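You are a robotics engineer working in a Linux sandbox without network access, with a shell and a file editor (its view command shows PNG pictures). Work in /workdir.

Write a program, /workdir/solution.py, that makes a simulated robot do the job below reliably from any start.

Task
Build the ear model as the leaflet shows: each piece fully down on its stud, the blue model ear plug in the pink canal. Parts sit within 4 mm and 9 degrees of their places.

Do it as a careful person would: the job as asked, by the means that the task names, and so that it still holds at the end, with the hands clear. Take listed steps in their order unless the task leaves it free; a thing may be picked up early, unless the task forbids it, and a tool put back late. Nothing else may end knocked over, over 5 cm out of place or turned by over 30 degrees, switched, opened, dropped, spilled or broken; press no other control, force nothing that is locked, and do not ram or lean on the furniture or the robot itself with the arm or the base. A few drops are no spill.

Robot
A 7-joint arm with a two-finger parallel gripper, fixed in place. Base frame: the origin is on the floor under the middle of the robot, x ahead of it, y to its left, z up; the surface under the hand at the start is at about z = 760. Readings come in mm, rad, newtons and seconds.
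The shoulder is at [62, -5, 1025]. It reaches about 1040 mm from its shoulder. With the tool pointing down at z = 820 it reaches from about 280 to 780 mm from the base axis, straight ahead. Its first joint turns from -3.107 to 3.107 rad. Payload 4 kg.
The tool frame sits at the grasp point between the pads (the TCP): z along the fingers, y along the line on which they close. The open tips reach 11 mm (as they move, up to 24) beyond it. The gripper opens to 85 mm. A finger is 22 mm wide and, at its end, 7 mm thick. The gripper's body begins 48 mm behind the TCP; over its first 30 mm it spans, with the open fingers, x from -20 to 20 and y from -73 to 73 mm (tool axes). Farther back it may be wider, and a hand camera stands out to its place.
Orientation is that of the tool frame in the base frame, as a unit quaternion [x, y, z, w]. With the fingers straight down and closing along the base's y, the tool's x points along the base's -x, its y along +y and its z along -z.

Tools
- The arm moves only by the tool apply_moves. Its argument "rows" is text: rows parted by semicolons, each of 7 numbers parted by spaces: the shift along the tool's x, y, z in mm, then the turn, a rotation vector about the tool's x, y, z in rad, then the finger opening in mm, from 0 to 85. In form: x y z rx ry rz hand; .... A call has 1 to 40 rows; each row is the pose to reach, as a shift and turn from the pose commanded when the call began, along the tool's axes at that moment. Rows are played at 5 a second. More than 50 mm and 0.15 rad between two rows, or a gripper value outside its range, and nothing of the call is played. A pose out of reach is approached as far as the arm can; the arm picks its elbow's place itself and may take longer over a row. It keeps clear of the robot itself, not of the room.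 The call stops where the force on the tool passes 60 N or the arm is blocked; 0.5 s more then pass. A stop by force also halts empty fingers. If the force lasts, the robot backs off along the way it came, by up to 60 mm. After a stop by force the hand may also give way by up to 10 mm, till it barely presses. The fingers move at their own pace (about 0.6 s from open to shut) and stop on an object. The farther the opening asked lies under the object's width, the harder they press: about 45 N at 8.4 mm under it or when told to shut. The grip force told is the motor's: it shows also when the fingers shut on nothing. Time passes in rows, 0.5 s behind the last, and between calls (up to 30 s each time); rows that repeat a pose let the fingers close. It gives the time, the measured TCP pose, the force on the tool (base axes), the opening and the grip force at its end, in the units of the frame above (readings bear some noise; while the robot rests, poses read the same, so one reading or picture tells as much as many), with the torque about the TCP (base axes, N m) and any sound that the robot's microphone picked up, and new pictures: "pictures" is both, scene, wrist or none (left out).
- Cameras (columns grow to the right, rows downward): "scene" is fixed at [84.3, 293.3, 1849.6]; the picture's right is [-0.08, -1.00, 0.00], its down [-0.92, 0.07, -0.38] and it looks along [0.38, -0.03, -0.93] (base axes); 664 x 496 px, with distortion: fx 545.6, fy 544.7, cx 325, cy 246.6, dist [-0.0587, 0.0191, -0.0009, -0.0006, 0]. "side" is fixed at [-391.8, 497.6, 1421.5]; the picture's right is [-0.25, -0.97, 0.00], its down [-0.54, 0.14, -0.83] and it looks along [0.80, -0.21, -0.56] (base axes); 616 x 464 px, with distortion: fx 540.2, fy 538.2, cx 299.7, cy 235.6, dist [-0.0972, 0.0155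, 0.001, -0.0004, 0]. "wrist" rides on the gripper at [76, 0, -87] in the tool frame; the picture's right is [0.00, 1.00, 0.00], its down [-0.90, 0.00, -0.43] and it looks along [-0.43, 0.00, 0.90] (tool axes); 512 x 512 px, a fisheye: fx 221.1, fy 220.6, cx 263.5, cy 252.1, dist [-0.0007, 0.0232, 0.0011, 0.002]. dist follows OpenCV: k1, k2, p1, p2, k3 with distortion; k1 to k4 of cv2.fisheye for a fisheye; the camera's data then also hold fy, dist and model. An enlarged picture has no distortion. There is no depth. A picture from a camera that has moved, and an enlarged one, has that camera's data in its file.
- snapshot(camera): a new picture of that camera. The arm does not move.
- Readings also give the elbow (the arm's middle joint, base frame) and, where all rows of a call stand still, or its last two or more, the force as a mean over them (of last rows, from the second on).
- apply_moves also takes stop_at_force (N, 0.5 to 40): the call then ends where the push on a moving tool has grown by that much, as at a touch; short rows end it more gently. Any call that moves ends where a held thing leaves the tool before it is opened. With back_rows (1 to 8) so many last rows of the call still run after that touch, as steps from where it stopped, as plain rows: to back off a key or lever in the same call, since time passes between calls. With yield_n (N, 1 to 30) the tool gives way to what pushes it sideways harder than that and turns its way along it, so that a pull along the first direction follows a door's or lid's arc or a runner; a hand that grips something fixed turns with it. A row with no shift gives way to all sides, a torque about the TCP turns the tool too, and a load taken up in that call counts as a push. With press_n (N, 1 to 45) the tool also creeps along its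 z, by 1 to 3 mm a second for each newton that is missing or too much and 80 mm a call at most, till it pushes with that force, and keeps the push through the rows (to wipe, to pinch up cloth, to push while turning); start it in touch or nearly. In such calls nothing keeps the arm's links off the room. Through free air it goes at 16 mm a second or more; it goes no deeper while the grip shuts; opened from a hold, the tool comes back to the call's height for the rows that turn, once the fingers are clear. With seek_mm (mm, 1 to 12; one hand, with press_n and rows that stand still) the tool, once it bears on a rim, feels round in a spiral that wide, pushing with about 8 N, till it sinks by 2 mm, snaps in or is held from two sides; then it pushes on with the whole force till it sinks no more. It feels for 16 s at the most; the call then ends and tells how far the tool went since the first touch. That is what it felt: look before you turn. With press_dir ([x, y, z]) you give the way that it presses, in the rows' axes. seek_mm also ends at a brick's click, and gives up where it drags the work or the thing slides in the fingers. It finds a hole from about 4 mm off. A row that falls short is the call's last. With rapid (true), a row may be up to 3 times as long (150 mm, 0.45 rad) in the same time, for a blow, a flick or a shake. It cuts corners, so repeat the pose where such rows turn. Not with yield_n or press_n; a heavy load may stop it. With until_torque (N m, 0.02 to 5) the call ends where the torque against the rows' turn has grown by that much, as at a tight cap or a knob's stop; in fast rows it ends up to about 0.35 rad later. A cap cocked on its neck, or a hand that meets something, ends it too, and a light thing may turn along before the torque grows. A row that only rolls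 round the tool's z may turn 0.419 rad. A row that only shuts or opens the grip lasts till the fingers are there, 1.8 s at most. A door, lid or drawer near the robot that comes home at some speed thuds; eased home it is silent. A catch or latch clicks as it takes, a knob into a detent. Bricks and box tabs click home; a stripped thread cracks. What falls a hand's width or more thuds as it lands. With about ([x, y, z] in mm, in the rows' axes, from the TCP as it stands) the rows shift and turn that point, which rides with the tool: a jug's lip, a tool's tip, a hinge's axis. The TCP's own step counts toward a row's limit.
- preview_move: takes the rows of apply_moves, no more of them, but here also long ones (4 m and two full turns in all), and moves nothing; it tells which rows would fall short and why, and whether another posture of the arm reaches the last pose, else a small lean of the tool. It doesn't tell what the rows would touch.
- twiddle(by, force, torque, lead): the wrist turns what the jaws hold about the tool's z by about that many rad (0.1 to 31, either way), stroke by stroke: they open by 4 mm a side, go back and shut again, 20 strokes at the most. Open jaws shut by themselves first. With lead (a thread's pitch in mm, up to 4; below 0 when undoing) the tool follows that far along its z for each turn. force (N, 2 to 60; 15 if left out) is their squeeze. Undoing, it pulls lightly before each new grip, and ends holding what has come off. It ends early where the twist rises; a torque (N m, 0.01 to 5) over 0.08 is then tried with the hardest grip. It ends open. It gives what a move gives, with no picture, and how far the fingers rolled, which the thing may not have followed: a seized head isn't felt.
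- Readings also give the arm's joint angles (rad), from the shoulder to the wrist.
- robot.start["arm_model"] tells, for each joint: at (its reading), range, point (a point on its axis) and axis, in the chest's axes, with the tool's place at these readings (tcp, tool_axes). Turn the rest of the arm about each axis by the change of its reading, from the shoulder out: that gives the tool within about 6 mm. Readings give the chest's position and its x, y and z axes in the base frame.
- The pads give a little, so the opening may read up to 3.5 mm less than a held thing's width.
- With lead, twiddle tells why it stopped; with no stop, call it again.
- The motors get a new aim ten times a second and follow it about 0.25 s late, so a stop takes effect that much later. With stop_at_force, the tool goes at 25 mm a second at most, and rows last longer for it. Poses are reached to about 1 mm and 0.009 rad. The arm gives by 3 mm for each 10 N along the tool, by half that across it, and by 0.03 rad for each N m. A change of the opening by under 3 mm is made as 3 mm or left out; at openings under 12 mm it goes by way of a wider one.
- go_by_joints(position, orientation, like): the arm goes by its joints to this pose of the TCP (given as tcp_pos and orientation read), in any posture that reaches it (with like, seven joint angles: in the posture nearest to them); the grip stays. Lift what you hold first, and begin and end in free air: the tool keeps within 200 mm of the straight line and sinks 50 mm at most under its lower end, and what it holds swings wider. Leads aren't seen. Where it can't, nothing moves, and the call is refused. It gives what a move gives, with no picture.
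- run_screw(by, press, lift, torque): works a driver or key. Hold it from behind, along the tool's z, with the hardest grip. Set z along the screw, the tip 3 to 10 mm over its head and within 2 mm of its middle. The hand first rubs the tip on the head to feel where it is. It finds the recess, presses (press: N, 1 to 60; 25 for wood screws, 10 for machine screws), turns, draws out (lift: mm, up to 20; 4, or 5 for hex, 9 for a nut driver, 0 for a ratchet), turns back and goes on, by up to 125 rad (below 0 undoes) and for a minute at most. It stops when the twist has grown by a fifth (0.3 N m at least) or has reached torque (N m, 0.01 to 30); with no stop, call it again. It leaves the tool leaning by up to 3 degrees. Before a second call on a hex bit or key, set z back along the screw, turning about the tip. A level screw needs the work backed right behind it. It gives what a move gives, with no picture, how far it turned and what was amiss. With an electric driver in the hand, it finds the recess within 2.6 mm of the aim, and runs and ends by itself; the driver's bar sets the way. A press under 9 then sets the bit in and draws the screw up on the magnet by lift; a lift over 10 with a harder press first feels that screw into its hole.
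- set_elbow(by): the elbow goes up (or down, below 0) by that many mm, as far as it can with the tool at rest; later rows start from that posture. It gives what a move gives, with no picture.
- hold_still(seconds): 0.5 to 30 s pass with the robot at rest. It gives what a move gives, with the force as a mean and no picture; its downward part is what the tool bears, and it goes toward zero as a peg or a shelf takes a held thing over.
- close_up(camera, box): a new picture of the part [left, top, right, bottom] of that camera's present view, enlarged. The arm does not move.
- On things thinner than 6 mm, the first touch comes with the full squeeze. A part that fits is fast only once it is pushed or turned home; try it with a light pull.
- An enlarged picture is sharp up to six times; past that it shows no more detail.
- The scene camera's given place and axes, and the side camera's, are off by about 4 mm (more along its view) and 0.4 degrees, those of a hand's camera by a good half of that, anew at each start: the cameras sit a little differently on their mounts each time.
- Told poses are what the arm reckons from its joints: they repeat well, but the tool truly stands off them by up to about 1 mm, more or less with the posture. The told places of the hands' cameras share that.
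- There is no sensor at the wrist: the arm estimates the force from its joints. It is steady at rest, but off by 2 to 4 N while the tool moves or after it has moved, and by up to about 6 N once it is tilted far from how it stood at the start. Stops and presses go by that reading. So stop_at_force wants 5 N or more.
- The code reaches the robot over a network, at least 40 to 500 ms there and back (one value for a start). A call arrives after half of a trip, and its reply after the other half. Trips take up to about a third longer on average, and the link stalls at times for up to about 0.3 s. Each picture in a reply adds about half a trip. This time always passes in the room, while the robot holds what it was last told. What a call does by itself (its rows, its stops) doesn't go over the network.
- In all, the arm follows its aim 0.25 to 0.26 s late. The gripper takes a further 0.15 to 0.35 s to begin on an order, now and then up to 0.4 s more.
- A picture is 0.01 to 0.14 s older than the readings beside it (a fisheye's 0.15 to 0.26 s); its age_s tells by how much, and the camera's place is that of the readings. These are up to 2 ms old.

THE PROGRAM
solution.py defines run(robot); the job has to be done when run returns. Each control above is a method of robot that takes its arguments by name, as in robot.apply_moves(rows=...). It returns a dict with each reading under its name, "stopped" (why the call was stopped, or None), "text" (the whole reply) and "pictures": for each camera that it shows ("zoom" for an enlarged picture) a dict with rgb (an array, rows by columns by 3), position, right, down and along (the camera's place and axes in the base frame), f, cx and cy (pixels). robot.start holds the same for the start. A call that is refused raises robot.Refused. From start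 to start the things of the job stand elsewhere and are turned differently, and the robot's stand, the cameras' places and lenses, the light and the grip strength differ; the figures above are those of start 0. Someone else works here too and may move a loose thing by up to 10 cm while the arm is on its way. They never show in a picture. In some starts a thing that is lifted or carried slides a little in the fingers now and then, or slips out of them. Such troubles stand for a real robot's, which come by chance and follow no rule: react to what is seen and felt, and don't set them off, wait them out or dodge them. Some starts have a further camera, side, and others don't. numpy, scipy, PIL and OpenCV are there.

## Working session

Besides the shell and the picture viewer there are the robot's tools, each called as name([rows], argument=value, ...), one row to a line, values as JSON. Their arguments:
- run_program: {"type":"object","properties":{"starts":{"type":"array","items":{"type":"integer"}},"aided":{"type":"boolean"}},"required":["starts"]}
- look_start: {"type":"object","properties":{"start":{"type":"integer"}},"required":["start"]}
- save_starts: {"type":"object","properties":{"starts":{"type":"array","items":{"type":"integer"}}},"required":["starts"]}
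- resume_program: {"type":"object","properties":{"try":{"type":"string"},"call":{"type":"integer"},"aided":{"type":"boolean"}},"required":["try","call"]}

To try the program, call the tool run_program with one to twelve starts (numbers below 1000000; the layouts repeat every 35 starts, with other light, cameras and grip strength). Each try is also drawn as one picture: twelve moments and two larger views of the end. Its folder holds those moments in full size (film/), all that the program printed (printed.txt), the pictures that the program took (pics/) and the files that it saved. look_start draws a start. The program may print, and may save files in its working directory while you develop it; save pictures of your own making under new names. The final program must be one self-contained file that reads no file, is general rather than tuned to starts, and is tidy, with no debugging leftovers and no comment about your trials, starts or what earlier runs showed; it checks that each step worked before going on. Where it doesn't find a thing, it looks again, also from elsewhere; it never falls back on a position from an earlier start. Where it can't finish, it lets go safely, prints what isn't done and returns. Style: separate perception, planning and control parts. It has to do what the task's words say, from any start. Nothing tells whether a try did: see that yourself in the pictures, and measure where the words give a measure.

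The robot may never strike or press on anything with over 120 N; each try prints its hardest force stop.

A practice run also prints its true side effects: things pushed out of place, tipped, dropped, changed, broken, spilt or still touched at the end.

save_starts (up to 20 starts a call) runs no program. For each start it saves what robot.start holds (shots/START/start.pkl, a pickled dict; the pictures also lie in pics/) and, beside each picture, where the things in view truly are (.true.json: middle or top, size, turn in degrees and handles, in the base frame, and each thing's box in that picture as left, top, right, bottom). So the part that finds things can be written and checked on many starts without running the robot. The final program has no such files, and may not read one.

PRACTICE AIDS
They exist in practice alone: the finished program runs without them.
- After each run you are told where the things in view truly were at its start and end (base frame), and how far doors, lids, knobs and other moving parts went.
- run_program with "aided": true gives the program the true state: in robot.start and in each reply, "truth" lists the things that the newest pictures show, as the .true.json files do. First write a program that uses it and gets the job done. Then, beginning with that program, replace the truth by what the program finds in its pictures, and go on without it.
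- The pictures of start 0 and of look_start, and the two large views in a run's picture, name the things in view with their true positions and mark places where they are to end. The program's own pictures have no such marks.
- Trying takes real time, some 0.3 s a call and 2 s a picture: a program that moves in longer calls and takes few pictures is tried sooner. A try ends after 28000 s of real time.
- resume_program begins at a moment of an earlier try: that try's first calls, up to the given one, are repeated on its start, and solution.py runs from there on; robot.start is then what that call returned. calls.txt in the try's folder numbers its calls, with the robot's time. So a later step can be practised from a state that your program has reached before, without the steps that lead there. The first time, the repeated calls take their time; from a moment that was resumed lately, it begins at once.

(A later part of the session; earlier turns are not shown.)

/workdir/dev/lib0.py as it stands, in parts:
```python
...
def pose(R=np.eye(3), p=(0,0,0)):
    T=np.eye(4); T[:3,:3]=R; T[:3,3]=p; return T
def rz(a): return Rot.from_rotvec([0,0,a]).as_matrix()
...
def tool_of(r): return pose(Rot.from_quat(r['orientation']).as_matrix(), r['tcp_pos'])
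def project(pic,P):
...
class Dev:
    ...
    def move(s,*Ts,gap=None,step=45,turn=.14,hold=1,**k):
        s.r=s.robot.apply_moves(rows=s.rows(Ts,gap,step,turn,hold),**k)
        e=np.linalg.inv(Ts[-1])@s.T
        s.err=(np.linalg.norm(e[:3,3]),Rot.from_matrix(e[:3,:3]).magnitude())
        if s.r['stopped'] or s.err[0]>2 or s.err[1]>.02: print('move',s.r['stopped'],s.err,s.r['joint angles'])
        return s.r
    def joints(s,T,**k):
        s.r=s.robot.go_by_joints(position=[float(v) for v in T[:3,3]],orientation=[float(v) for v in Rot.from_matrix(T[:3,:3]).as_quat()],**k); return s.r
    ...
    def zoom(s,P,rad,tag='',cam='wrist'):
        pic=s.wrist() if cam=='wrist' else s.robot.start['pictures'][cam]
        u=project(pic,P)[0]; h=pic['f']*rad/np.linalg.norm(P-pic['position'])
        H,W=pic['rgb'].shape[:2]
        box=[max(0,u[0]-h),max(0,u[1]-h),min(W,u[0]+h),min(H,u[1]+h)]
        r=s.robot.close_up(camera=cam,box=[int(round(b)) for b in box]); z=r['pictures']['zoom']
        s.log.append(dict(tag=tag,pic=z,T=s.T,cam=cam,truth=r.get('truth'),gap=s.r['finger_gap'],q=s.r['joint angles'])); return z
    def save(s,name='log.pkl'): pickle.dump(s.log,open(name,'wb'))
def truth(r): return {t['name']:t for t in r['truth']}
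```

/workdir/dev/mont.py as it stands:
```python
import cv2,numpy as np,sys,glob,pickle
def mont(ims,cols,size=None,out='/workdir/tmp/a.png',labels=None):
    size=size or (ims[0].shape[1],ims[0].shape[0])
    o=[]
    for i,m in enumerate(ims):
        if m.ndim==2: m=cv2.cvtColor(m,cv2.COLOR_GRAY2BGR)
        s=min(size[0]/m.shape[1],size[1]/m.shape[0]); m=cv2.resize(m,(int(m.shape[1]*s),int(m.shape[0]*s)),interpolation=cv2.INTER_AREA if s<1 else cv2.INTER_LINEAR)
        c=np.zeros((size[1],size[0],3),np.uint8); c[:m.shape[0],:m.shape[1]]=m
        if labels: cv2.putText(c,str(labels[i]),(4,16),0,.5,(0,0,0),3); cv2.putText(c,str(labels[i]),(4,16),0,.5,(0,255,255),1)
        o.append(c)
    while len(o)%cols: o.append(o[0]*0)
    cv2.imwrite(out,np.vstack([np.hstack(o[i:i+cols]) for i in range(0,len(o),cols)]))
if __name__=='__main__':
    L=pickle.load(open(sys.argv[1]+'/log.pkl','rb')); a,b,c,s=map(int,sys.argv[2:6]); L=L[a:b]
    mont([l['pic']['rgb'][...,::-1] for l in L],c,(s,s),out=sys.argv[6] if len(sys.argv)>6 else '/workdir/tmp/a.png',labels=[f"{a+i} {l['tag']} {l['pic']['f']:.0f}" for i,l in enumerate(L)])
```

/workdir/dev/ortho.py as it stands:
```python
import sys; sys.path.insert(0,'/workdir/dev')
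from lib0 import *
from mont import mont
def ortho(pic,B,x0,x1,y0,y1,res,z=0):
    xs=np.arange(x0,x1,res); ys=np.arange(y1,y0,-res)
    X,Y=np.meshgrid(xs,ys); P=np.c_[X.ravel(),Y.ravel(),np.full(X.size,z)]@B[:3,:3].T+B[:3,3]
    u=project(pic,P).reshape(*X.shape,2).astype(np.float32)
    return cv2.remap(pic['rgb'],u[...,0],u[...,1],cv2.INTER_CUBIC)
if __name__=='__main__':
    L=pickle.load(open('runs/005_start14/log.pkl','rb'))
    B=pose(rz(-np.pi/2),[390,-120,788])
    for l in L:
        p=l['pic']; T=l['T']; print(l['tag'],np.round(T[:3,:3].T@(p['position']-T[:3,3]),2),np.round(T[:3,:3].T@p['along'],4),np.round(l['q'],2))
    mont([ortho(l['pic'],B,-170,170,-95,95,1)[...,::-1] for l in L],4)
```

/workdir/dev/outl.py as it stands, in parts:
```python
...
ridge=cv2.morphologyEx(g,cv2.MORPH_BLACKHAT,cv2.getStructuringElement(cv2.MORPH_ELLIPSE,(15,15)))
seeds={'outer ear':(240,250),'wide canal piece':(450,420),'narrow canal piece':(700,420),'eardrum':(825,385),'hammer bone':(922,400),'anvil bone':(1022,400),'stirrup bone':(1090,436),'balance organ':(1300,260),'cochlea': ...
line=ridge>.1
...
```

View /workdir/tmp/a.png

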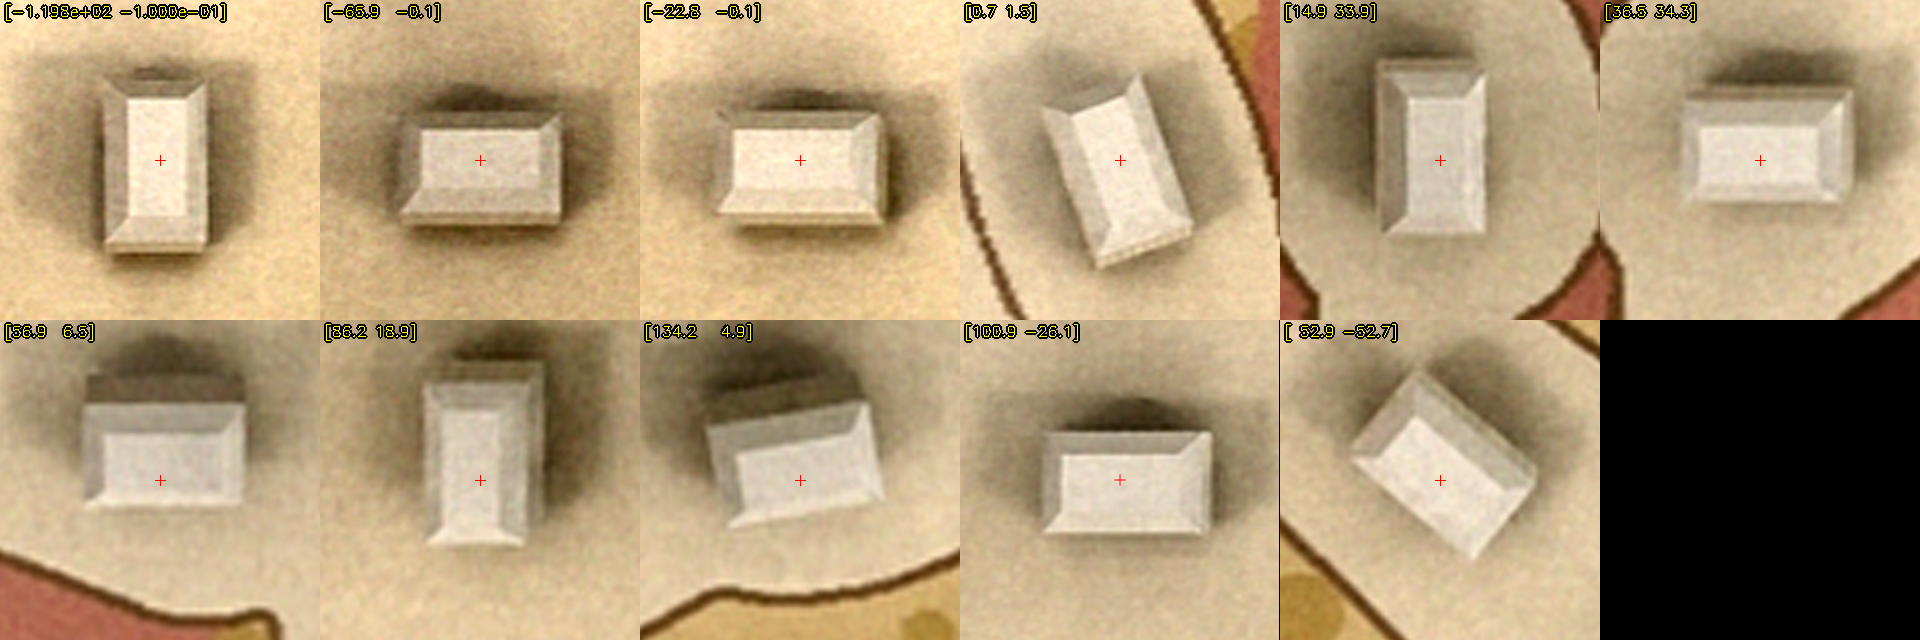

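```bash
cd /workdir; cat > dev/seg.py <<'E'
import sys; sys.path.insert(0,'/workdir/dev')
from ortho import *
from scipy import ndimage as ndi
def campose(p):
    U,_,V=np.linalg.svd(np.array([p['right'],p['down'],p['along']]).T); return pose(U@V,p['position'])
def se3(x): x=np.array(x,float); return pose(Rot.from_rotvec(x[3:]).as_matrix(),x[:3])
def withpose(p,C): q=dict(p); q.update(position=C[:3,3],right=C[:3,0],down=C[:3,1],along=C[:3,2]); return q
HE=se3([-.56,-2.95,1.13,*np.radians([-.087,-.017,-.069])])
if __name__=='__main__':
    L=pickle.load(open('runs/006_start14/log.pkl','rb')); OUT=pickle.load(open('tmp/outlines.pkl','rb'))
    import json
    TR={t['name']:t for f in ('scene','side','wrist') for t in json.load(open(f'shots/14/pics/000_{f}.true.json'))['things']}
    data={}; ims=[]
    for n in sorted({l['tag'] for l in L}):
        t=TR[n]; 
        if n in OUT: P=OUT[n]; c=(P.min(0)+P.max(0))/2
        else: c=np.zeros(2); P=np.array([[-24,-11],[24,-11],[24,11],[-24,11.]])
        T=pose(rz(np.radians(t['yaw'])),t['centre'][:2]+[t['foot_top_z'][0]])@pose(p=[-c[0],-c[1],0]); V=[]
        for l in [l for l in L if l['tag']==n]:
            p=withpose(l['pic'],campose(l['pic'])@HE); im=p['rgb']; s=p['f']/np.linalg.norm(p['position']-t['centre'])
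            def sil(H):
                m=np.zeros(im.shape[:2],np.uint8)
                for z in np.linspace(0,H,30): cv2.fillPoly(m,[project(p,np.c_[P,np.full(len(P),z)]@T[:3,:3].T+T[:3,3]).round().astype(np.int32)],1)
                return m
            big=sil(t['size'][2]); small=sil(9)
            do=cv2.distanceTransform(1-big,cv2.DIST_L2,3)/s; di=cv2.distanceTransform(small,cv2.DIST_L2,3)/s
            g=np.full(im.shape[:2],cv2.GC_BGD,np.uint8); g[do<2.0]=cv2.GC_PR_BGD; g[small>0]=cv2.GC_PR_FGD
            if n in OUT: g[di>2.2]=cv2.GC_FGD
            else: g[(do<2)&(im[...,2].astype(int)>im[...,0]+25)]=cv2.GC_FGD; g[(g==cv2.GC_PR_FGD)]=cv2.GC_PR_BGD
            cv2.grabCut(cv2.GaussianBlur(im,(0,0),.8),g,None,np.zeros((1,65)),np.zeros((1,65)),4,cv2.GC_INIT_WITH_MASK)
            m=(g&1).astype(np.uint8); c_=max(cv2.findContours(m,cv2.RETR_EXTERNAL,cv2.CHAIN_APPROX_NONE)[0],key=len)[:,0].astype(float)
            c_=ndi.gaussian_filter1d(c_,2,axis=0,mode='wrap'); tt=np.roll(c_,-2,0)-np.roll(c_,2,0); nn=np.c_[-tt[:,1],tt[:,0]]/np.linalg.norm(tt,axis=1)[:,None]
            ss=np.arange(-4,5,.25); f=cv2.GaussianBlur(im.astype(np.float32),(0,0),1)
            prof=np.stack([ndi.map_coordinates(f[...,k],[c_[:,1,None]+nn[:,1,None]*ss,c_[:,0,None]+nn[:,0,None]*ss],order=3) for k in range(3)],-1)
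            gr=ndi.gaussian_filter1d((np.gradient(prof,axis=1)**2).sum(2),2,axis=0,mode='wrap')
            w=np.maximum(gr-.6*gr.max(1,keepdims=True),0); c_=c_+nn*((w*ss).sum(1)/w.sum(1))[:,None]
            c_=ndi.gaussian_filter1d(c_,1,axis=0,mode='wrap')
            V.append((p,c_)); v=im[...,::-1].copy(); cv2.polylines(v,[c_.round().astype(np.int32)],True,(0,255,0) if n!='stirrup bone' else (0,0,255),2)
            x0,y0=(c_.min(0)-15).clip(0).astype(int); x1,y1=(c_.max(0)+15).astype(int); ims.append(v[y0:y1,x0:x1])
        ims+=[np.zeros((9,9,3),np.uint8)]*(14-len(V))
        data[n]=(T,V,t['size'])
    pickle.dump(data,open('tmp/seg.pkl','wb')); mont(ims,14,(140,130))
E
time python3 dev/seg.py
```

```text
/workdir/dev/seg.py:32: RuntimeWarning: invalid value encountered in divide
  c_=ndi.gaussian_filter1d(c_,2,axis=0,mode='wrap'); tt=np.roll(c_,-2,0)-np.roll(c_,2,0); nn=np.c_[-tt[:,1],tt[:,0]]/np.linalg.norm(tt,axis=1)[:,None]
/workdir/dev/seg.py:38: RuntimeWarning: invalid value encountered in cast
  V.append((p,c_)); v=im[...,::-1].copy(); cv2.polylines(v,[c_.round().astype(np.int32)],True,(0,255,0) if n!='stirrup bone' else (0,0,255),2)
/workdir/dev/seg.py:39: RuntimeWarning: invalid value encountered in cast
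  x0,y0=(c_.min(0)-15).clip(0).astype(int); x1,y1=(c_.max(0)+15).astype(int); ims.append(v[y0:y1,x0:x1])
Traceback (most recent call last):
  File "/workdir/dev/seg.py", line 42, in <module>
    pickle.dump(data,open('tmp/seg.pkl','wb')); mont(ims,14,(140,130))
                                                ~~~~^^^^^^^^^^^^^^^^^^
  File "/workdir/dev/mont.py", line 7, in mont
    s=min(size[0]/m.shape[1],size[1]/m.shape[0]); m=cv2.resize(m,(int(m.shape[1]*s),int(m.shape[0]*s)),interpolation=cv2.INTER_AREA if s<1 else cv2.INTER_LINEAR)
          ~~~~~~~^~~~~~~~~~~
ZeroDivisionError: division by zero

real	0m47.604s
user	0m51.184s
sys	0m1.325s
```

View /workdir/tmp/a.png

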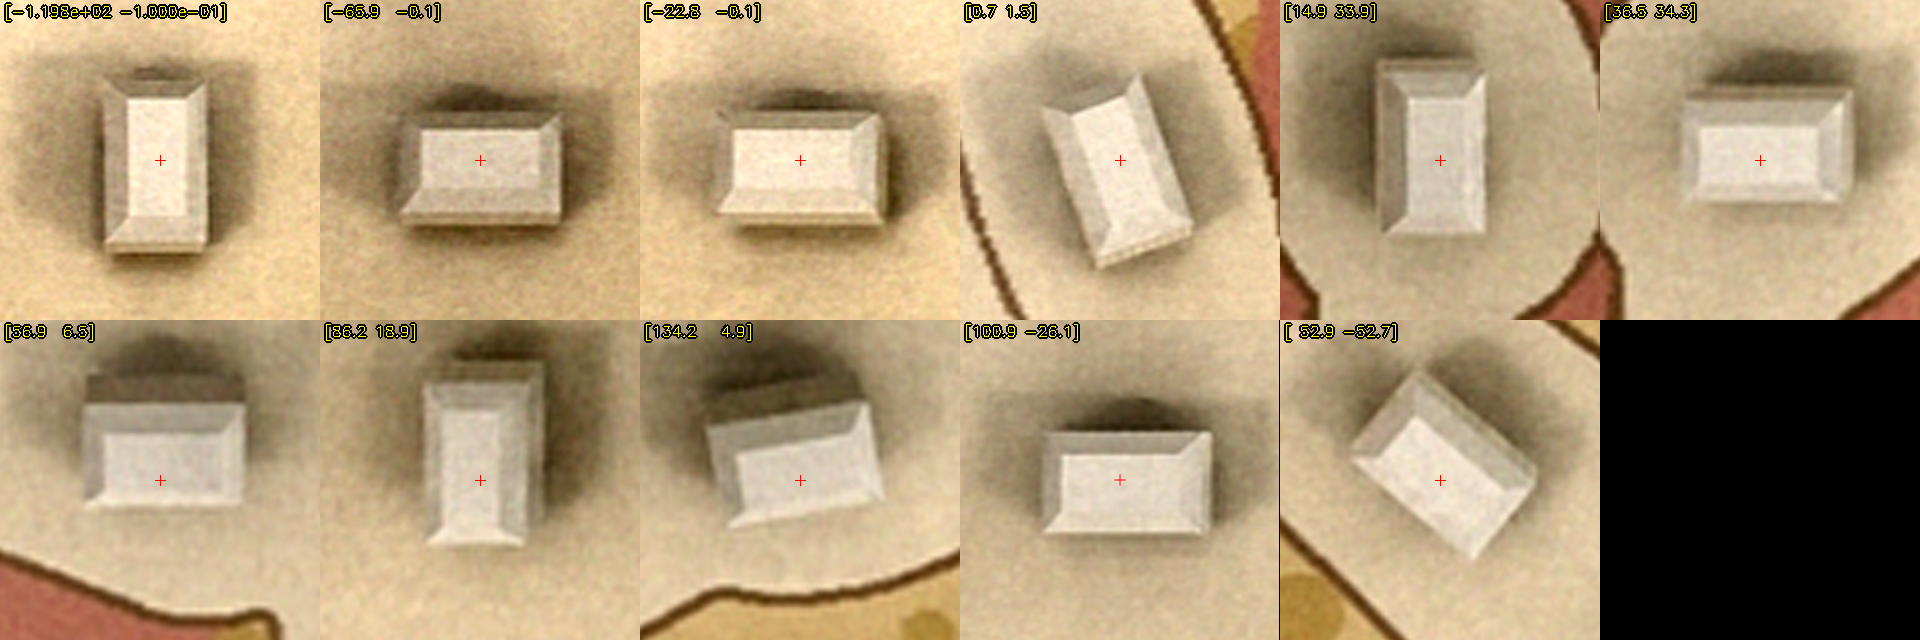

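```bash
cd /workdir; cat > tmp/v.py <<'E'
import sys; sys.path.insert(0,'/workdir/dev')
from seg import *
D=pickle.load(open('tmp/seg.pkl','rb')); ims=[]
for n,(T,V,s) in D.items():
    for i,(p,c_) in enumerate(V):
        v=p['rgb'][...,::-1].copy()
        if np.isnan(c_).any(): print(n,i); c_=c_[~np.isnan(c_[:,0])]; V[i]=(p,c_)
        cv2.polylines(v,[c_.round().astype(np.int32)],True,(0,255,0) if n!='stirrup bone' else (0,0,255),2)
        x0,y0=(c_.min(0)-15).clip(0).astype(int); x1,y1=(c_.max(0)+15).astype(int); ims.append(v[y0:y1,x0:x1])
    ims+=[np.zeros((9,9,3),np.uint8)]*(14-len(V))
pickle.dump(D,open('tmp/seg.pkl','wb'));mont(ims,14,(130,110))
E
rm tmp/a.png; python3 tmp/v.py
```

```text
anvil bone 3
eardrum 2
hammer bone 6
hammer bone 7
narrow canal piece 9
```

View /workdir/tmp/a.png

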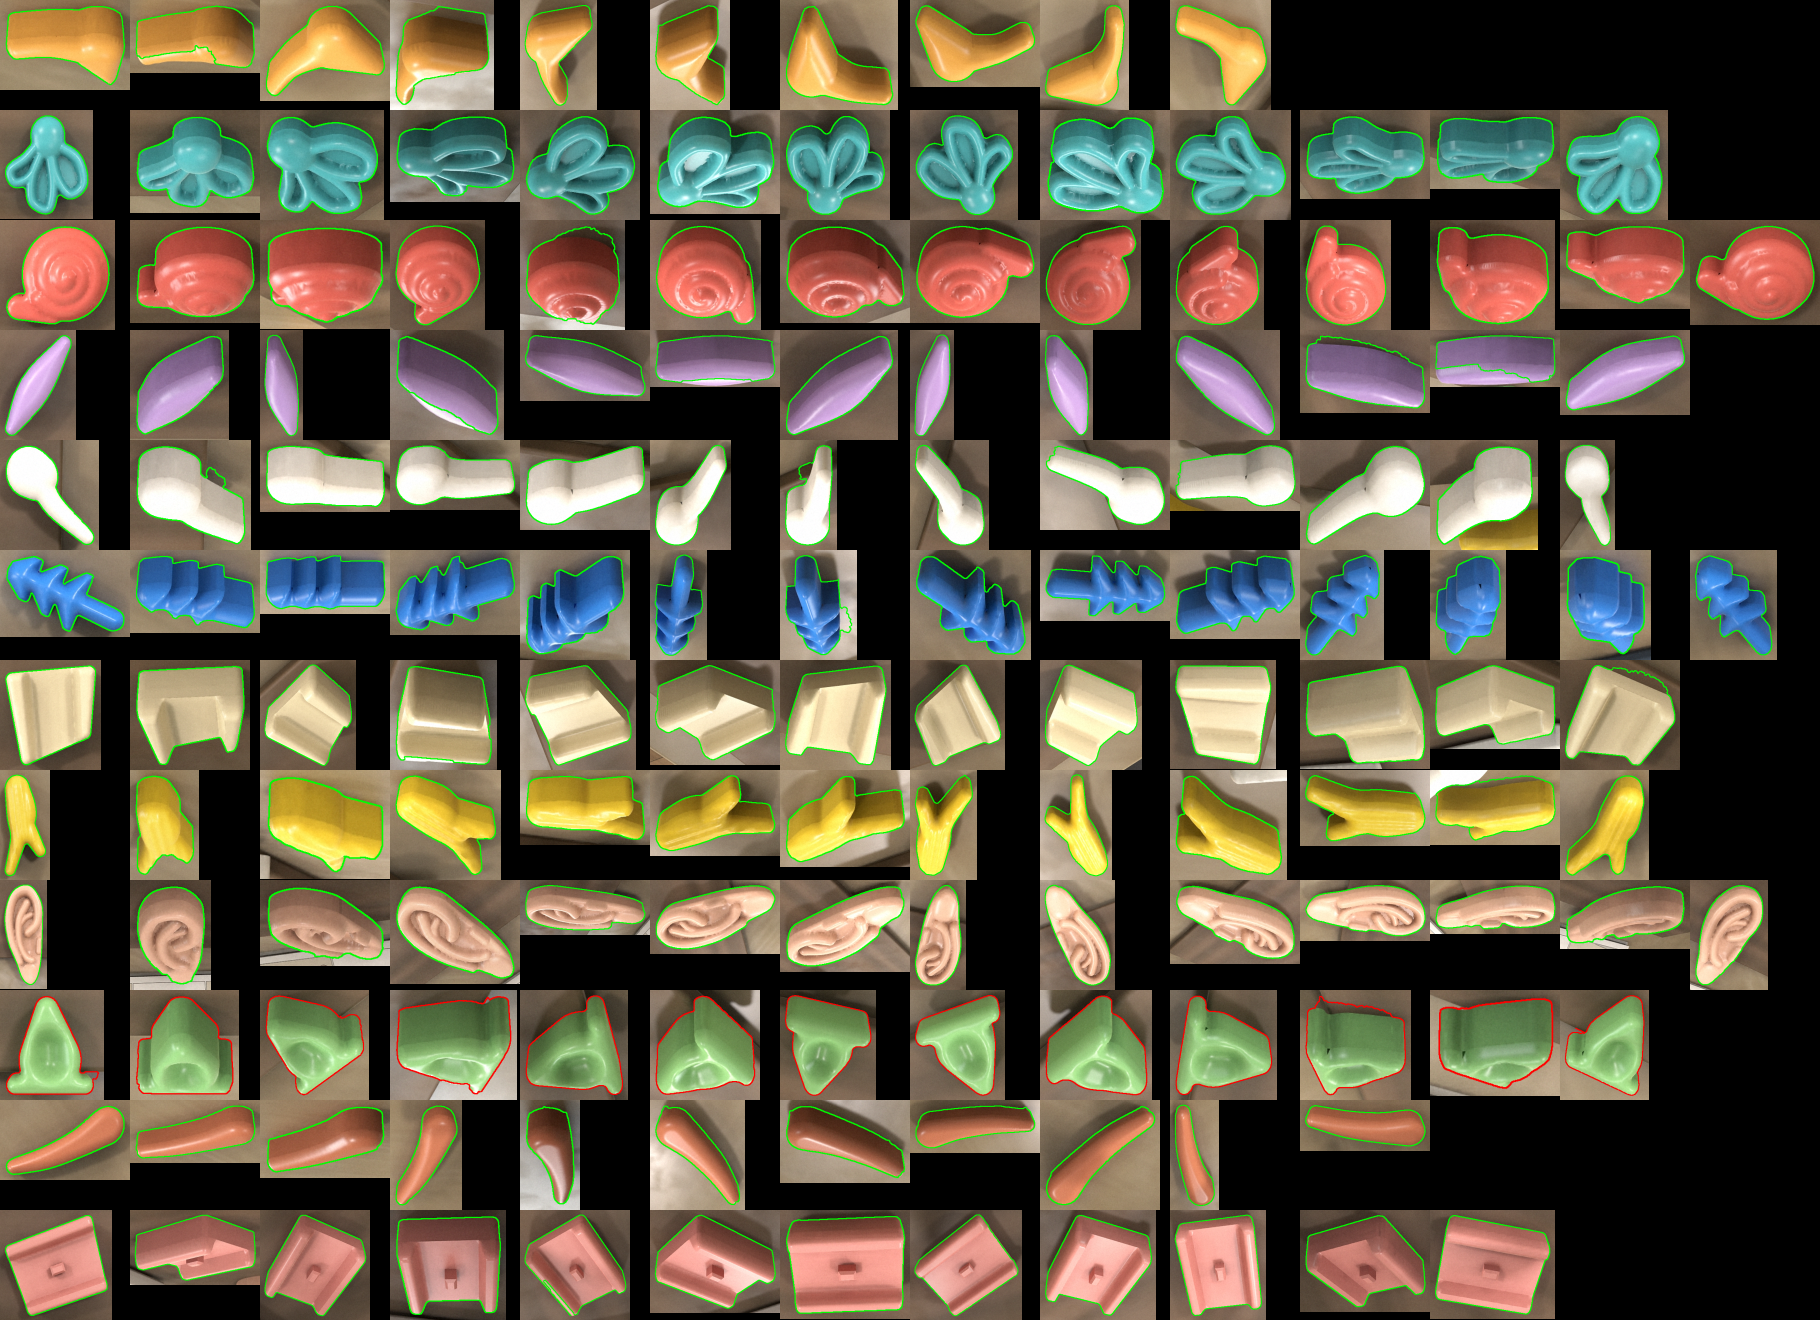

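```bash
cd /workdir; cat > dev/model.py <<'E'
import sys; sys.path.insert(0,'/workdir/dev')
from seg import *
from scipy.spatial import cKDTree
import scipy.sparse as sp, scipy.sparse.linalg as spl
def resample(P,step):
    Q=np.vstack([P,P[:1]]); s=np.r_[0,np.cumsum(np.linalg.norm(np.diff(Q,axis=0),axis=1))]
    t=np.linspace(0,s[-1],max(8,int(s[-1]/step)),endpoint=False); return np.c_[np.interp(t,s,Q[:,0]),np.interp(t,s,Q[:,1])]
def normals(P,k=1):
    t=np.roll(P,-k,0)-np.roll(P,k,0); n=np.c_[t[:,1],-t[:,0]]/(np.linalg.norm(t,axis=1)[:,None]+1e-9)
    return n*np.sign((P[:,0]*np.roll(P[:,1],-1)-P[:,1]*np.roll(P[:,0],-1)).sum())
class M:
    def build(s):
        step=s.step; E=resample(s.foot,step); N=normals(E); tree=cKDTree(resample(s.foot,.1)); ft=cKDTree(s.foot)
        xy=[E-N*d for d in (0,.1,.35,.8)]
        g=np.stack(np.meshgrid(*[np.arange(a,b,step) for a,b in zip(E.min(0),E.max(0))]),-1).reshape(-1,2)
        poly=s.foot.astype(np.float32); g=g[[cv2.pointPolygonTest(poly,tuple(map(float,q)),False)>0 for q in g]]
        xy=np.vstack(xy+[g]); d=tree.query(xy)[0]; d[:len(E)]=0
        s.cap=lambda d,R: 1-np.sqrt(1-(1-np.minimum(d/R,1))**2)
        h=s.H_at(xy)-s.drop*s.cap(d,s.R)
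        fr=np.linspace(0,1,int(h[:len(E)].max()/step)+1,endpoint=False)
        s.P=np.vstack([np.c_[xy,h]]+[np.c_[E,h[:len(E)]*f] for f in fr]+[np.c_[g,0*g[:,0]]])
        s.frac=np.r_[np.ones(len(xy)),np.repeat(fr,len(E)),0*g[:,0]]; s.d=np.r_[d,np.zeros(len(fr)*len(E)),tree.query(g)[0]]
        s.near=ft.query(s.P[:,:2])[1]
    def H_at(s,xy): return ndi.map_coordinates(s.H,((xy-s.o)/s.cell).T[::-1],order=1,mode='nearest')
def contour(m,T,p,n=200):
    W=m.P@T[:3,:3].T+T[:3,3]; uv=project(p,W); sc=p['f']/np.linalg.norm(W[0]-p['position']); cell=m.step*sc*1.1
    o=uv.min(0)-3*cell; ij=np.round((uv-o)/cell).astype(int); mask=np.zeros(ij.max(0)[::-1]+4,np.uint8); mask[ij[:,1],ij[:,0]]=1
    c=max(cv2.findContours(mask,cv2.RETR_EXTERNAL,cv2.CHAIN_APPROX_NONE)[0],key=len)[:,0].astype(float)
    c=ndi.gaussian_filter1d(c,1.5,axis=0,mode='wrap'); N=normals(c)
    k=np.flatnonzero(cv2.erode(mask,np.ones((5,5)))[ij[:,1],ij[:,0]]==0)
    i=k[cKDTree(uv[k]).query((c+2*N)*cell+o)[1]]
    return i,W[i],uv[i],N,sc
def fit(n,T,V,size,foot,iters=25,cell=3.,verbose=False):
    m=M(); m.foot=foot.copy(); m.step=.9 if n=='outer ear' else .5; m.cell=cell
    m.o=np.floor(foot.min(0)-.5); sh=np.ceil((foot.max(0)+.5-m.o)/cell).astype(int)+1; m.H=np.full(sh[::-1],size[2]-2.); m.R,m.drop=(2.,2.) if 'canal' in n else (3.,3.)
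    if 'canal' in n:
        Y=m.o[1]+cell*np.arange(sh[1]); m.H[:]=np.where(np.abs(Y)<(13 if 'wide' in n else 9),8,18)[:,None]
    nf=len(foot); nh=m.H.size; nv=len(V); off=np.zeros(nf); N0=normals(foot); sv=np.zeros((nv,2)); z0=T[2,3]
    obs=[resample(c,.5) for p,c in V]; trees=[cKDTree(o) for o in obs]; on=[normals(o,4) for o in obs]
    I=np.arange(nh).reshape(m.H.shape)
    def D(idx,co): idx=[a.ravel() for a in idx]; return sum(sp.csr_matrix((np.full(len(a),c),(np.arange(len(a)),a)),(len(a),nh)) for a,c in zip(idx,co))
    wx,wy=(3.,.06) if 'canal' in n else (.3,.3)
    S=sp.vstack([wx*D([I[:,:-2],I[:,1:-1],I[:,2:]],[1,-2,1]),wy*D([I[:-2],I[1:-1],I[2:]],[1,-2,1]),wx*.6*D([I[:,:-1],I[:,1:]],[1,-1]),wy*.6*D([I[:-1],I[1:]],[1,-1])]).toarray()
    Sf=np.eye(nf)*2-np.roll(np.eye(nf),1,0)-np.roll(np.eye(nf),-1,0); S1=np.eye(nf)-np.roll(np.eye(nf),1,0)
    nx=4+2*nv+nf+nh; a=4+2*nv
    for it in range(iters):
        m.foot=foot+N0*off[:,None]; m.build(); A=np.zeros((nx,nx)); b=np.zeros(nx); errs=[]; c=np.append(foot.mean(0),0); C=T[:3,:3]@c+T[:3,3]
        for v,(p,_) in enumerate(V):
            i,W,uv,N,sc=contour(m,T,p); uv=uv+sv[v]*sc; j=trees[v].query(uv)[1]
            e=((obs[v][j]-uv)*N).sum(1)/sc; good=(on[v][j]*N).sum(1)>.6
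            G=np.stack([((project(p,W+.01*ax)-project(p,W))*N).sum(1)/.01/sc for ax in np.eye(3)],1)
            J=np.zeros((len(i),nx)); J[:,:3]=G; J[:,3]=np.cross(W-C,G)[:,2]; J[:,4+2*v:6+2*v]=N; r=np.arange(len(i))
            J[r,a+m.near[i]]=((G@T[:3,:3])[:,:2]*N0[m.near[i]]).sum(1)*(m.d[i]<3)
            q=(m.P[i,:2]-m.o)/cell; q0=np.clip(np.floor(q).astype(int),0,sh-2); f=q-q0
            for dx in (0,1):
                for dy in (0,1): J[r,a+nf+I[q0[:,1]+dy,q0[:,0]+dx]]+=G[:,2]*m.frac[i]*(f[:,0] if dx else 1-f[:,0])*(f[:,1] if dy else 1-f[:,1])
            w=good/(1+(e/max(.2,1.5*.8**it))**2)*4*m.step; A+=J.T@(J*w[:,None]); b+=J.T@(w*e); errs.append(np.abs(e))
        def prior(sl,Mx,x): A[sl,sl]+=Mx.T@Mx; b[sl]-=Mx.T@Mx@x
        prior(slice(4,a),np.eye(2*nv)*8,sv.ravel()); prior(slice(2,3),np.eye(1)*2,np.array([T[2,3]-z0]))
        plug='plug' in n
        prior(slice(a,a+nf),np.vstack([np.eye(nf)*(.3 if plug else 2),Sf*(2 if plug else 8),S1*(1 if plug else 5)]),off); prior(slice(a+nf,nx),S,m.H.ravel())
        A[a:,a:]+=np.eye(nx-a)*.3
        x=np.linalg.solve(A+1e-6*np.eye(nx),b)
        T=pose(p=C+x[:3])@pose(rz(x[3]))@pose(p=-C)@T; sv+=x[4:a].reshape(-1,2); off+=x[a:a+nf]; m.H+=x[a+nf:].reshape(m.H.shape)
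    m.foot=foot+N0*off[:,None]; m.build(); e=np.concatenate(errs)
    print(n,'med %.3f p90 %.3f'%(np.median(e),np.percentile(e,90)),'dz %.2f'%(T[2,3]-z0),'off %.2f %.2f'%(off.mean(),off.std()),'size',np.round(np.ptp(m.P,axis=0),1),size,'sv %.2f'%sv.std())
    del m.cap
    return m,T
def hmap(m,s=6):
    P=m.P[m.frac==1]; o=P[:,:2].min(0)-2; sz=((P[:,:2].max(0)+2-o)*s).astype(int); im=np.zeros(sz[::-1],np.uint8)
    for q in P[np.argsort(-m.d[m.frac==1])]: cv2.circle(im,tuple(((q[:2]-o)*s).astype(int)),int(m.step*s*.8),int(np.clip((q[2]-4)*12,0,255)),-1)
    return cv2.applyColorMap(im[::-1].copy(),cv2.COLORMAP_TURBO)
if __name__=='__main__':
    D=pickle.load(open('tmp/seg.pkl','rb')); OUT=pickle.load(open('tmp/outlines.pkl','rb')); R={}; ims=[]
    for n,(T,V,size) in D.items():
        if n in OUT:
            foot=resample(OUT[n],.8 if n!='outer ear' else 2); foot=foot-.75*normals(foot)
        else:
            X,Y=np.meshgrid(np.arange(-28,28,.1),np.arange(-14,14,.1)); W=np.c_[X.ravel(),Y.ravel(),0*X.ravel()]; out=np.zeros(X.size)
            for p,c in V:
                mk=np.zeros((512,512),np.uint8); cv2.fillPoly(mk,[c.round().astype(np.int32)],1); o=0
                for z in (.5,5,10):
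                    u=project(p,(W+[0,0,z])@T[:3,:3].T+T[:3,3]).round().astype(int).clip(0,511); o=o|(1-mk[u[:,1],u[:,0]])
                out+=o
            c=max(cv2.findContours((out<1).reshape(X.shape).astype(np.uint8),0,1)[0],key=len)[:,0]*.1-[28,14]; foot=resample(ndi.gaussian_filter1d(c,3,axis=0,mode='wrap'),.6); foot+=.3*normals(foot)
        m,T=fit(n,T,V,size,foot,cell=5. if n=='outer ear' else 2. if ('canal' in n or 'plug' in n) else 3.); R[n]=(m.__dict__,T); ims.append(hmap(m))
    pickle.dump(R,open('tmp/models.pkl','wb')); mont(ims,6,(300,300))
E
rm -f tmp/a.png; time python3 dev/model.py
```

```text
anvil bone med 0.066 p90 0.370 dz 1.02 off -0.04 0.03 size [30.3 41.8 17.2] [30.0, 42.0, 18.0] sv 0.08
balance organ med 0.065 p90 0.205 dz 1.16 off -0.03 0.03 size [60.  64.9 19.9] [60.0, 65.0, 20.0] sv 0.10
cochlea med 0.055 p90 0.190 dz 0.98 off 0.02 0.03 size [38.5 43.5 24.2] [38.0, 43.0, 25.0] sv 0.10
eardrum med 0.083 p90 0.446 dz 1.01 off -0.01 0.04 size [19.8 44.9 16.3] [20.0, 45.0, 17.0] sv 0.12
hammer bone med 0.057 p90 0.155 dz 1.15 off -0.03 0.03 size [18.3 45.7 18.6] [18.0, 46.0, 18.0] sv 0.09
model ear plug med 0.063 p90 0.194 dz 1.15 off 0.64 0.44 size [48.3 22.1 18.2] [48.0, 22.0, 19.0] sv 0.09
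narrow canal piece med 0.107 p90 0.524 dz 0.99 off -0.01 0.12 size [34.9 35.4 19.2] [35.0, 35.0, 18.0] sv 0.10
nerve med 0.060 p90 0.159 dz 1.20 off -0.00 0.02 size [51.3 24.3 17.3] [51.0, 24.0, 17.0] sv 0.11
outer ear med 0.080 p90 0.571 dz 0.94 off -0.08 0.05 size [ 53.3 129.5  26.5] [53.0, 129.0, 23.0] sv 0.10
stirrup bone med 0.055 p90 0.173 dz 1.17 off -0.02 0.02 size [27.  27.1 16.1] [27.0, 27.0, 16.0] sv 0.09
throat tube med 0.045 p90 0.161 dz 0.87 off -0.03 0.03 size [64.6 60.8 18.7] [65.0, 61.0, 18.0] sv 0.09
wide canal piece med 0.065 p90 0.235 dz 1.07 off -0.01 0.05 size [52.1 42.  19. ] [52.0, 42.0, 18.0] sv 0.11
real	0m32.631s
user	1m3.599s
sys	0m0.582s
```

View /workdir/tmp/a.png

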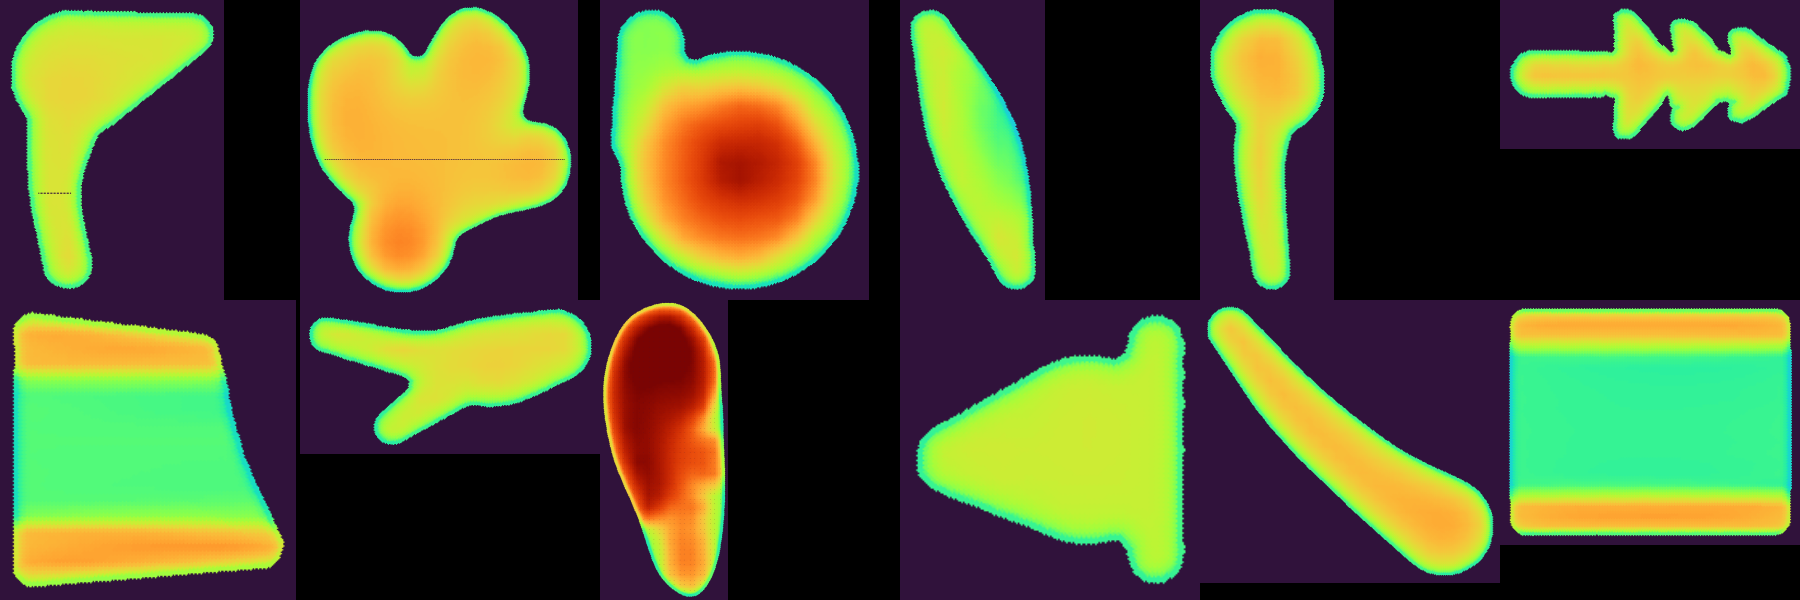

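```bash
cd /workdir; cat > tmp/v.py <<'E'
import sys; sys.path.insert(0,'/workdir/dev')
from model import *
np.set_printoptions(precision=3,suppress=True)
for run in ('006_start14','004_start9'):
    L=pickle.load(open(f'runs/{run}/log.pkl','rb'))
    A=np.vstack([np.c_[l['T'][:3,:3],np.eye(3)] for l in L]); y=np.concatenate([l['pic']['position']-l['T'][:3,3] for l in L])
    x=np.linalg.lstsq(A,y,rcond=1e-3)[0]; print(x,(A@x-y).reshape(-1,3).std(0))
    r=np.array([Rot.from_matrix(l['T'][:3,:3].T@campose(l['pic'])[:3,:3]@np.linalg.inv(CAM_R)).as_rotvec() for l in L]); print(np.degrees(r.mean(0)),np.degrees(r.std(0)))
for s in range(8):
    d=pickle.load(open(f'shots/{s}/start.pkl','rb')); T=tool_of(d); C=campose(d['pictures']['wrist']); print(s,(np.linalg.inv(T)@C)[:3,3], np.array(d['arm_model']['tcp'])+d['chest position']-T[:3,3], Rot.from_matrix(T[:3,:3].T@C[:3,:3]).as_euler('xyz',degrees=True))
R=pickle.load(open('tmp/models.pkl','rb')); f=R['eardrum'][0]['foot']; c=(f.min(0)+f.max(0))/2; print(c)
d=cKDTree(resample(f,.05)).query(2*c-f)[0]; print(d.max(),d.mean())
f=R['model ear plug'][0]['foot']; print(f.min(0),f.max(0))
print(R['wide canal piece'][0]['H'][:,12],R['wide canal piece'][0]['o'])
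print(R['narrow canal piece'][0]['H'][:,5],R['narrow canal piece'][0]['o'])
E
python3 tmp/v.py
```

```text
[ 75.691   0.019 -86.915   0.979  -0.469   0.877] [0.185 0.189 0.192]
[ 0.016 -0.104  0.001] [0.061 0.062 0.05 ]
[ 75.564  -0.084 -65.29    0.731   0.288  22.441] [0.196 0.327 0.211]
[ 0.005 -0.115 -0.002] [0.064 0.046 0.059]
0 [ 75.1   0.8 -87.8] [ 0.  -0.1  0. ] [-25.379   0.053  89.942]
1 [ 76.598  -1.053 -88.1  ] [-0.1 -0.1  0.1] [-25.461   0.035  90.055]
2 [ 75.521   0.779 -87.652] [ 0.1  0.3 -0.3] [-25.449   0.046  90.001]
3 [ 76.224  -0.453 -87.553] [ 0.2 -0.1  0. ] [-25.461  -0.043  90.001]
4 [ 76.502  -1.047 -88.   ] [-0.2 -0.3  0.1] [-25.53    0.007  90.028]
5 [ 75.702  -1.049 -87.9  ] [-0.  -0.3  0.1] [-25.556   0.072  90.048]
6 [ 76.098  -1.052 -87.9  ] [0.  0.1 0. ] [-25.548   0.025  89.968]
7 [ 76.802  -0.921 -87.198] [ 0.   0.1 -0. ] [-25.379  -0.016  90.069]
[-0.02   1.315]
1.4755598114968624 0.7143154066349879
[-23.9    -9.659] [24.42  12.493]
[12.204 18.009 19.079 18.581 15.228 12.506 12.018 12.053 12.104 12.105
 12.116 12.104 12.086 12.059 12.041 11.968 11.897 12.457 15.175 17.939
 18.798 17.555 12.109] [-93. -22.]
[15.611 16.44  19.066 18.821 18.457 14.083 12.891 12.778 12.8   12.801
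 12.844 12.79  12.737 12.674 13.993 18.191 18.678 18.552 16.162 16.776] [-38. -19.]
```

```bash
cd /workdir; cat > solution.py <<'E'
import sys; sys.path.insert(0,'/workdir/dev')
from seg import *
def tip(g): return 11+57.15*(np.sqrt(1-((g/2-5.3)/57.15)**2)-np.cos(np.radians(40.5)))
def run(robot):
    d=Dev(robot); R=pickle.load(open('/workdir/tmp/models.pkl','rb'))
    b=pose(p=[-.98,.47,-.88]); B=b@pose(rz(-np.pi/2),[390,-120,783.1])@pose(p=[.75,1.06,0])
    def show(tag):
        r=d.r; print(tag,'|',r['stopped'],np.round((np.linalg.inv(B)@d.T)[:3,3],2),'F',r['force'],'gap',r['finger_gap'],r['gripper_force'],[l for l in r['text'].split('\n') if not l.startswith(('clock','tcp','orient','force:','torque','finger','gripper','joint','elbow','chest'))])
    up=lambda T,h: pose(p=[0,0,h])@T
    G=B@pose(rz(np.pi/2)@DOWN,[-60,50,0])
    d.move(up(G,70))
    for g in (85,60,40,20,0):
        d.move(up(G,70),gap=g,hold=4); show('gap'); d.zoom((d.T@[0,0,10,1])[:3],max(g/2+20,30),'gap')
    d.move(up(G,30),hold=2); show('pre')
    d.move(up(G,18),step=1,stop_at_force=6); show('touch')
    d.move(up(G,100),gap=60)
    def pick(n,x,y,a,z,w):
        T=b@R[n][1]; g=pose(rz(a)@DOWN,[x,y,z+tip(w)]); P=T@g
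        d.move(up(d.T,30),up(P,120),gap=w+20); 
        if d.err[1]>.05: d.joints(up(P,120))
        d.move(up(P,25),hold=2); d.move(P,step=10,hold=3); show('at'); d.zoom((T@[x,y,8,1])[:3],40,'open')
        d.move(P,gap=0,hold=5); show('grip'); d.zoom((T@[x,y,8,1])[:3],40,'shut')
        d.move(up(P,100)); d.zoom((d.T@[0,0,15,1])[:3],40,'lift'); return g
    g=pick('cochlea',101.5,-27,np.pi/2+.5,3,38); P=B@g
    d.move(up(P,100)); d.move(up(P,10),hold=3); d.move(up(P,10),hold=3); show('hover'); d.zoom((d.T@[0,0,15,1])[:3],50,'hover')
    for h in (7,6,5,4,3,2,1,0,-1,-2,-3,-4,-5,-6):
        d.r=robot.apply_moves(rows=';'.join(['0 0 %d 0 0 0 0'%(3 if h==7 else 1)]*4)); show(h)
    d.move(up(d.T,1),gap=46,hold=4); d.move(up(P,60)); d.zoom((B@[101,-26,10,1])[:3],45,'done')
    print(truth(robot.snapshot(camera='wrist'))['cochlea'])
    g=pick('model ear plug',-18,1.4,0,4,8)
    c=robot.start['pictures']['scene']['position']; print(c)
    p=np.array([400,-100,1400.]); z=c-p; z/=np.linalg.norm(z); x=np.cross([0,1,0],z); x/=np.linalg.norm(x)
    d.move(up(d.T,200))
    d.joints(pose(np.c_[x,np.cross(z,x),z],p)); show('shown'); d.zoom((d.T@[0,0,28,1])[:3],55,'under',cam='scene')
    d.save()
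E
```

```text
(no output)
```

run_program(starts=[14], aided=true)

```text
start 14: the program crashed; ended at 81 s after 55 calls; force stops 0; side effects: ear plug is still touched; picture: runs/007_start14/film.png
truly, at the start (base frame, mm): ear model base middle [390.0, -120.0, 778.0], turned -90.0 degrees; outer ear middle [556.0, 103.0, 779.0], turned 89.0 degrees; wide canal piece middle [381.0, 106.0, 777.0], turned -72.0 degrees; narrow canal piece middle [304.0, -328.0, 777.0], turned 5.0 degrees; eardrum middle [523.0, -182.0, 776.0], turned -144.0 degrees; hammer bone middle [407.0, 211.0, 777.0], turned 133.0 degrees; anvil bone middle [534.0, -492.0, 769.0], turned -2.0 degrees; stirrup bone middle [572.0, -124.0, 776.0], turned 0.0 degrees; balance organ middle [526.0, -313.0, 778.0], turned -72.0 degrees; cochlea middle [344.0, -408.0, 780.0], turned 177.0 degrees; nerve middle [397.0, 263.0, 769.0], turned 176.0 degrees; throat tube middle [364.0, -543.0, 769.0], turned 155.0 degrees; model ear plug middle [538.0, 277.0, 769.0], turned -114.0 degrees; walnut work board middle [430.0, -120.0, 764.0], turned -90.0 degrees
truly, at the end (base frame, mm): ear model base middle [390.0, -120.0, 778.0], turned -90.0 degrees; outer ear middle [556.0, 103.0, 779.0], turned 89.0 degrees; wide canal piece middle [381.0, 106.0, 777.0], turned -72.0 degrees; narrow canal piece middle [304.0, -328.0, 777.0], turned 5.0 degrees; eardrum middle [523.0, -182.0, 776.0], turned -144.0 degrees; hammer bone middle [407.0, 211.0, 777.0], turned 133.0 degrees; anvil bone middle [534.0, -492.0, 769.0], turned -2.0 degrees; stirrup bone middle [572.0, -124.0, 776.0], turned 0.0 degrees; balance organ middle [526.0, -313.0, 778.0], turned -72.0 degrees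; cochlea middle [367.0, -221.0, 794.0], turned -90.0 degrees; nerve middle [397.0, 263.0, 769.0], turned 176.0 degrees; throat tube middle [364.0, -543.0, 769.0], turned 155.0 degrees; model ear plug middle [539.0, 277.0, 1069.0], turned -114.0 degrees; demonstration ear block middle [565.0, 384.0, 781.0], turned -90.0 degrees; ear model leaflet middle [745.0, 25.0, 893.0], turned -87.0 degrees
truly, parts that move: right mouse button slides from 0 (shut) to 1 (open) mm: -0 at the start, -0 to -0 on the way, -0 at the end
p 36.5 40.7 ['mean force: [1.37, -1.83, 0.47]']
1 | None [101.52 -26.08  26.88] F [2.3, -1.4, 0.8] gap 36.5 40.1 ['mean force: [2.25, -1.4, 0.77]']
0 | None [101.42 -25.98  25.98] F [2.4, -2.1, 1.9] gap 36.5 39.5 ['mean force: [2.41, -2.03, 1.93]']
-1 | None [101.42 -25.98  25.88] F [2.2, -1.8, 4.2] gap 36.5 40.0 ['mean force: [2.15, -1.81, 4.03]']
-2 | None [101.42 -25.98  25.88] F [1.8, -1.6, 6.6] gap 36.5 40.5 ['mean force: [1.73, -1.54, 6.55]']
-3 | None [101.52 -25.98  25.88] F [1.4, -1.3, 9.0] gap 36.5 39.8 ['mean force: [1.31, -1.24, 8.97]']
-4 | None [101.52 -25.98  25.88] F [0.9, -0.9, 11.3] gap 36.5 39.6 ['mean force: [0.88, -0.93, 11.27]']
-5 | None [101.52 -25.88  25.88] F [0.4, -0.6, 13.7] gap 36.5 39.7 ['mean force: [0.42, -0.66, 13.61]']
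-6 | None [101.62 -25.88  25.88] F [-0.1, -0.4, 15.9] gap 36.5 40.2 ['mean force: [-0.04, -0.38, 15.94]']
move None (np.float64(5.590169943749456), 0.0019366176812628914) [-0.469, 0.546, 0.227, 2.079, -0.23, 0.539, -1.777]
{'name': 'cochlea', 'centre': [367.0, -221.0, 794.0], 'size': [38.0, 43.0, 25.0], 'yaw': -90.0, 'tilt': 0, 'foot_top_z': [782.0, 807.0]}
move None (np.float64(225.27621690113966), 1.0273879687721246) [0.918, 1.44, 2.115, 1.845, -1.265, 2.049, -3.063]
at | None [-414.08  156.02    6.68] F [2.0, -2.3, 1.0] gap 27.5 0.1 ['mean force: [1.92, -2.25, 0.86]']
grip | None [-413.58  154.62    6.68] F [1.4, -1.2, 1.1] gap 8.0 39.6 ['mean force: [1.46, -1.28, 1.1]']
[ 657.4 -184.  2212.8]
Traceback (most recent call last):
  File "solution.py", line 34, in run
    d.joints(pose(np.c_[x,np.cross(z,x),z],p)); show('shown'); d.zoom((d.T@[0,0,28,1])[:3],55,'under',cam='scene')
    ~~~~~~~~^^^^^^^^^^^^^^^^^^^^^^^^^^^^^^^^^^
  File "/workdir/dev/lib0.py", line 49, in joints
    s.r=s.robot.go_by_joints(position=[float(v) for v in T[:3,3]],orientation=[float(v) for v in Rot.from_matrix(T[:3,:3]).as_quat()],**k); return s.r
        ~~~~~~~~~~~~~~~~~~~~^^^^^^^^^^^^^^^^^^^^^^^^^^^^^^^^^^^^^^^^^^^^^^^^^^^^^^^^^^^^^^^^^^^^^^^^^^^^^^^^^^^^^^^^^^^^^^^^^^^^^^^^^^^^^^
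Refused: it found no way there; nothing moved
```

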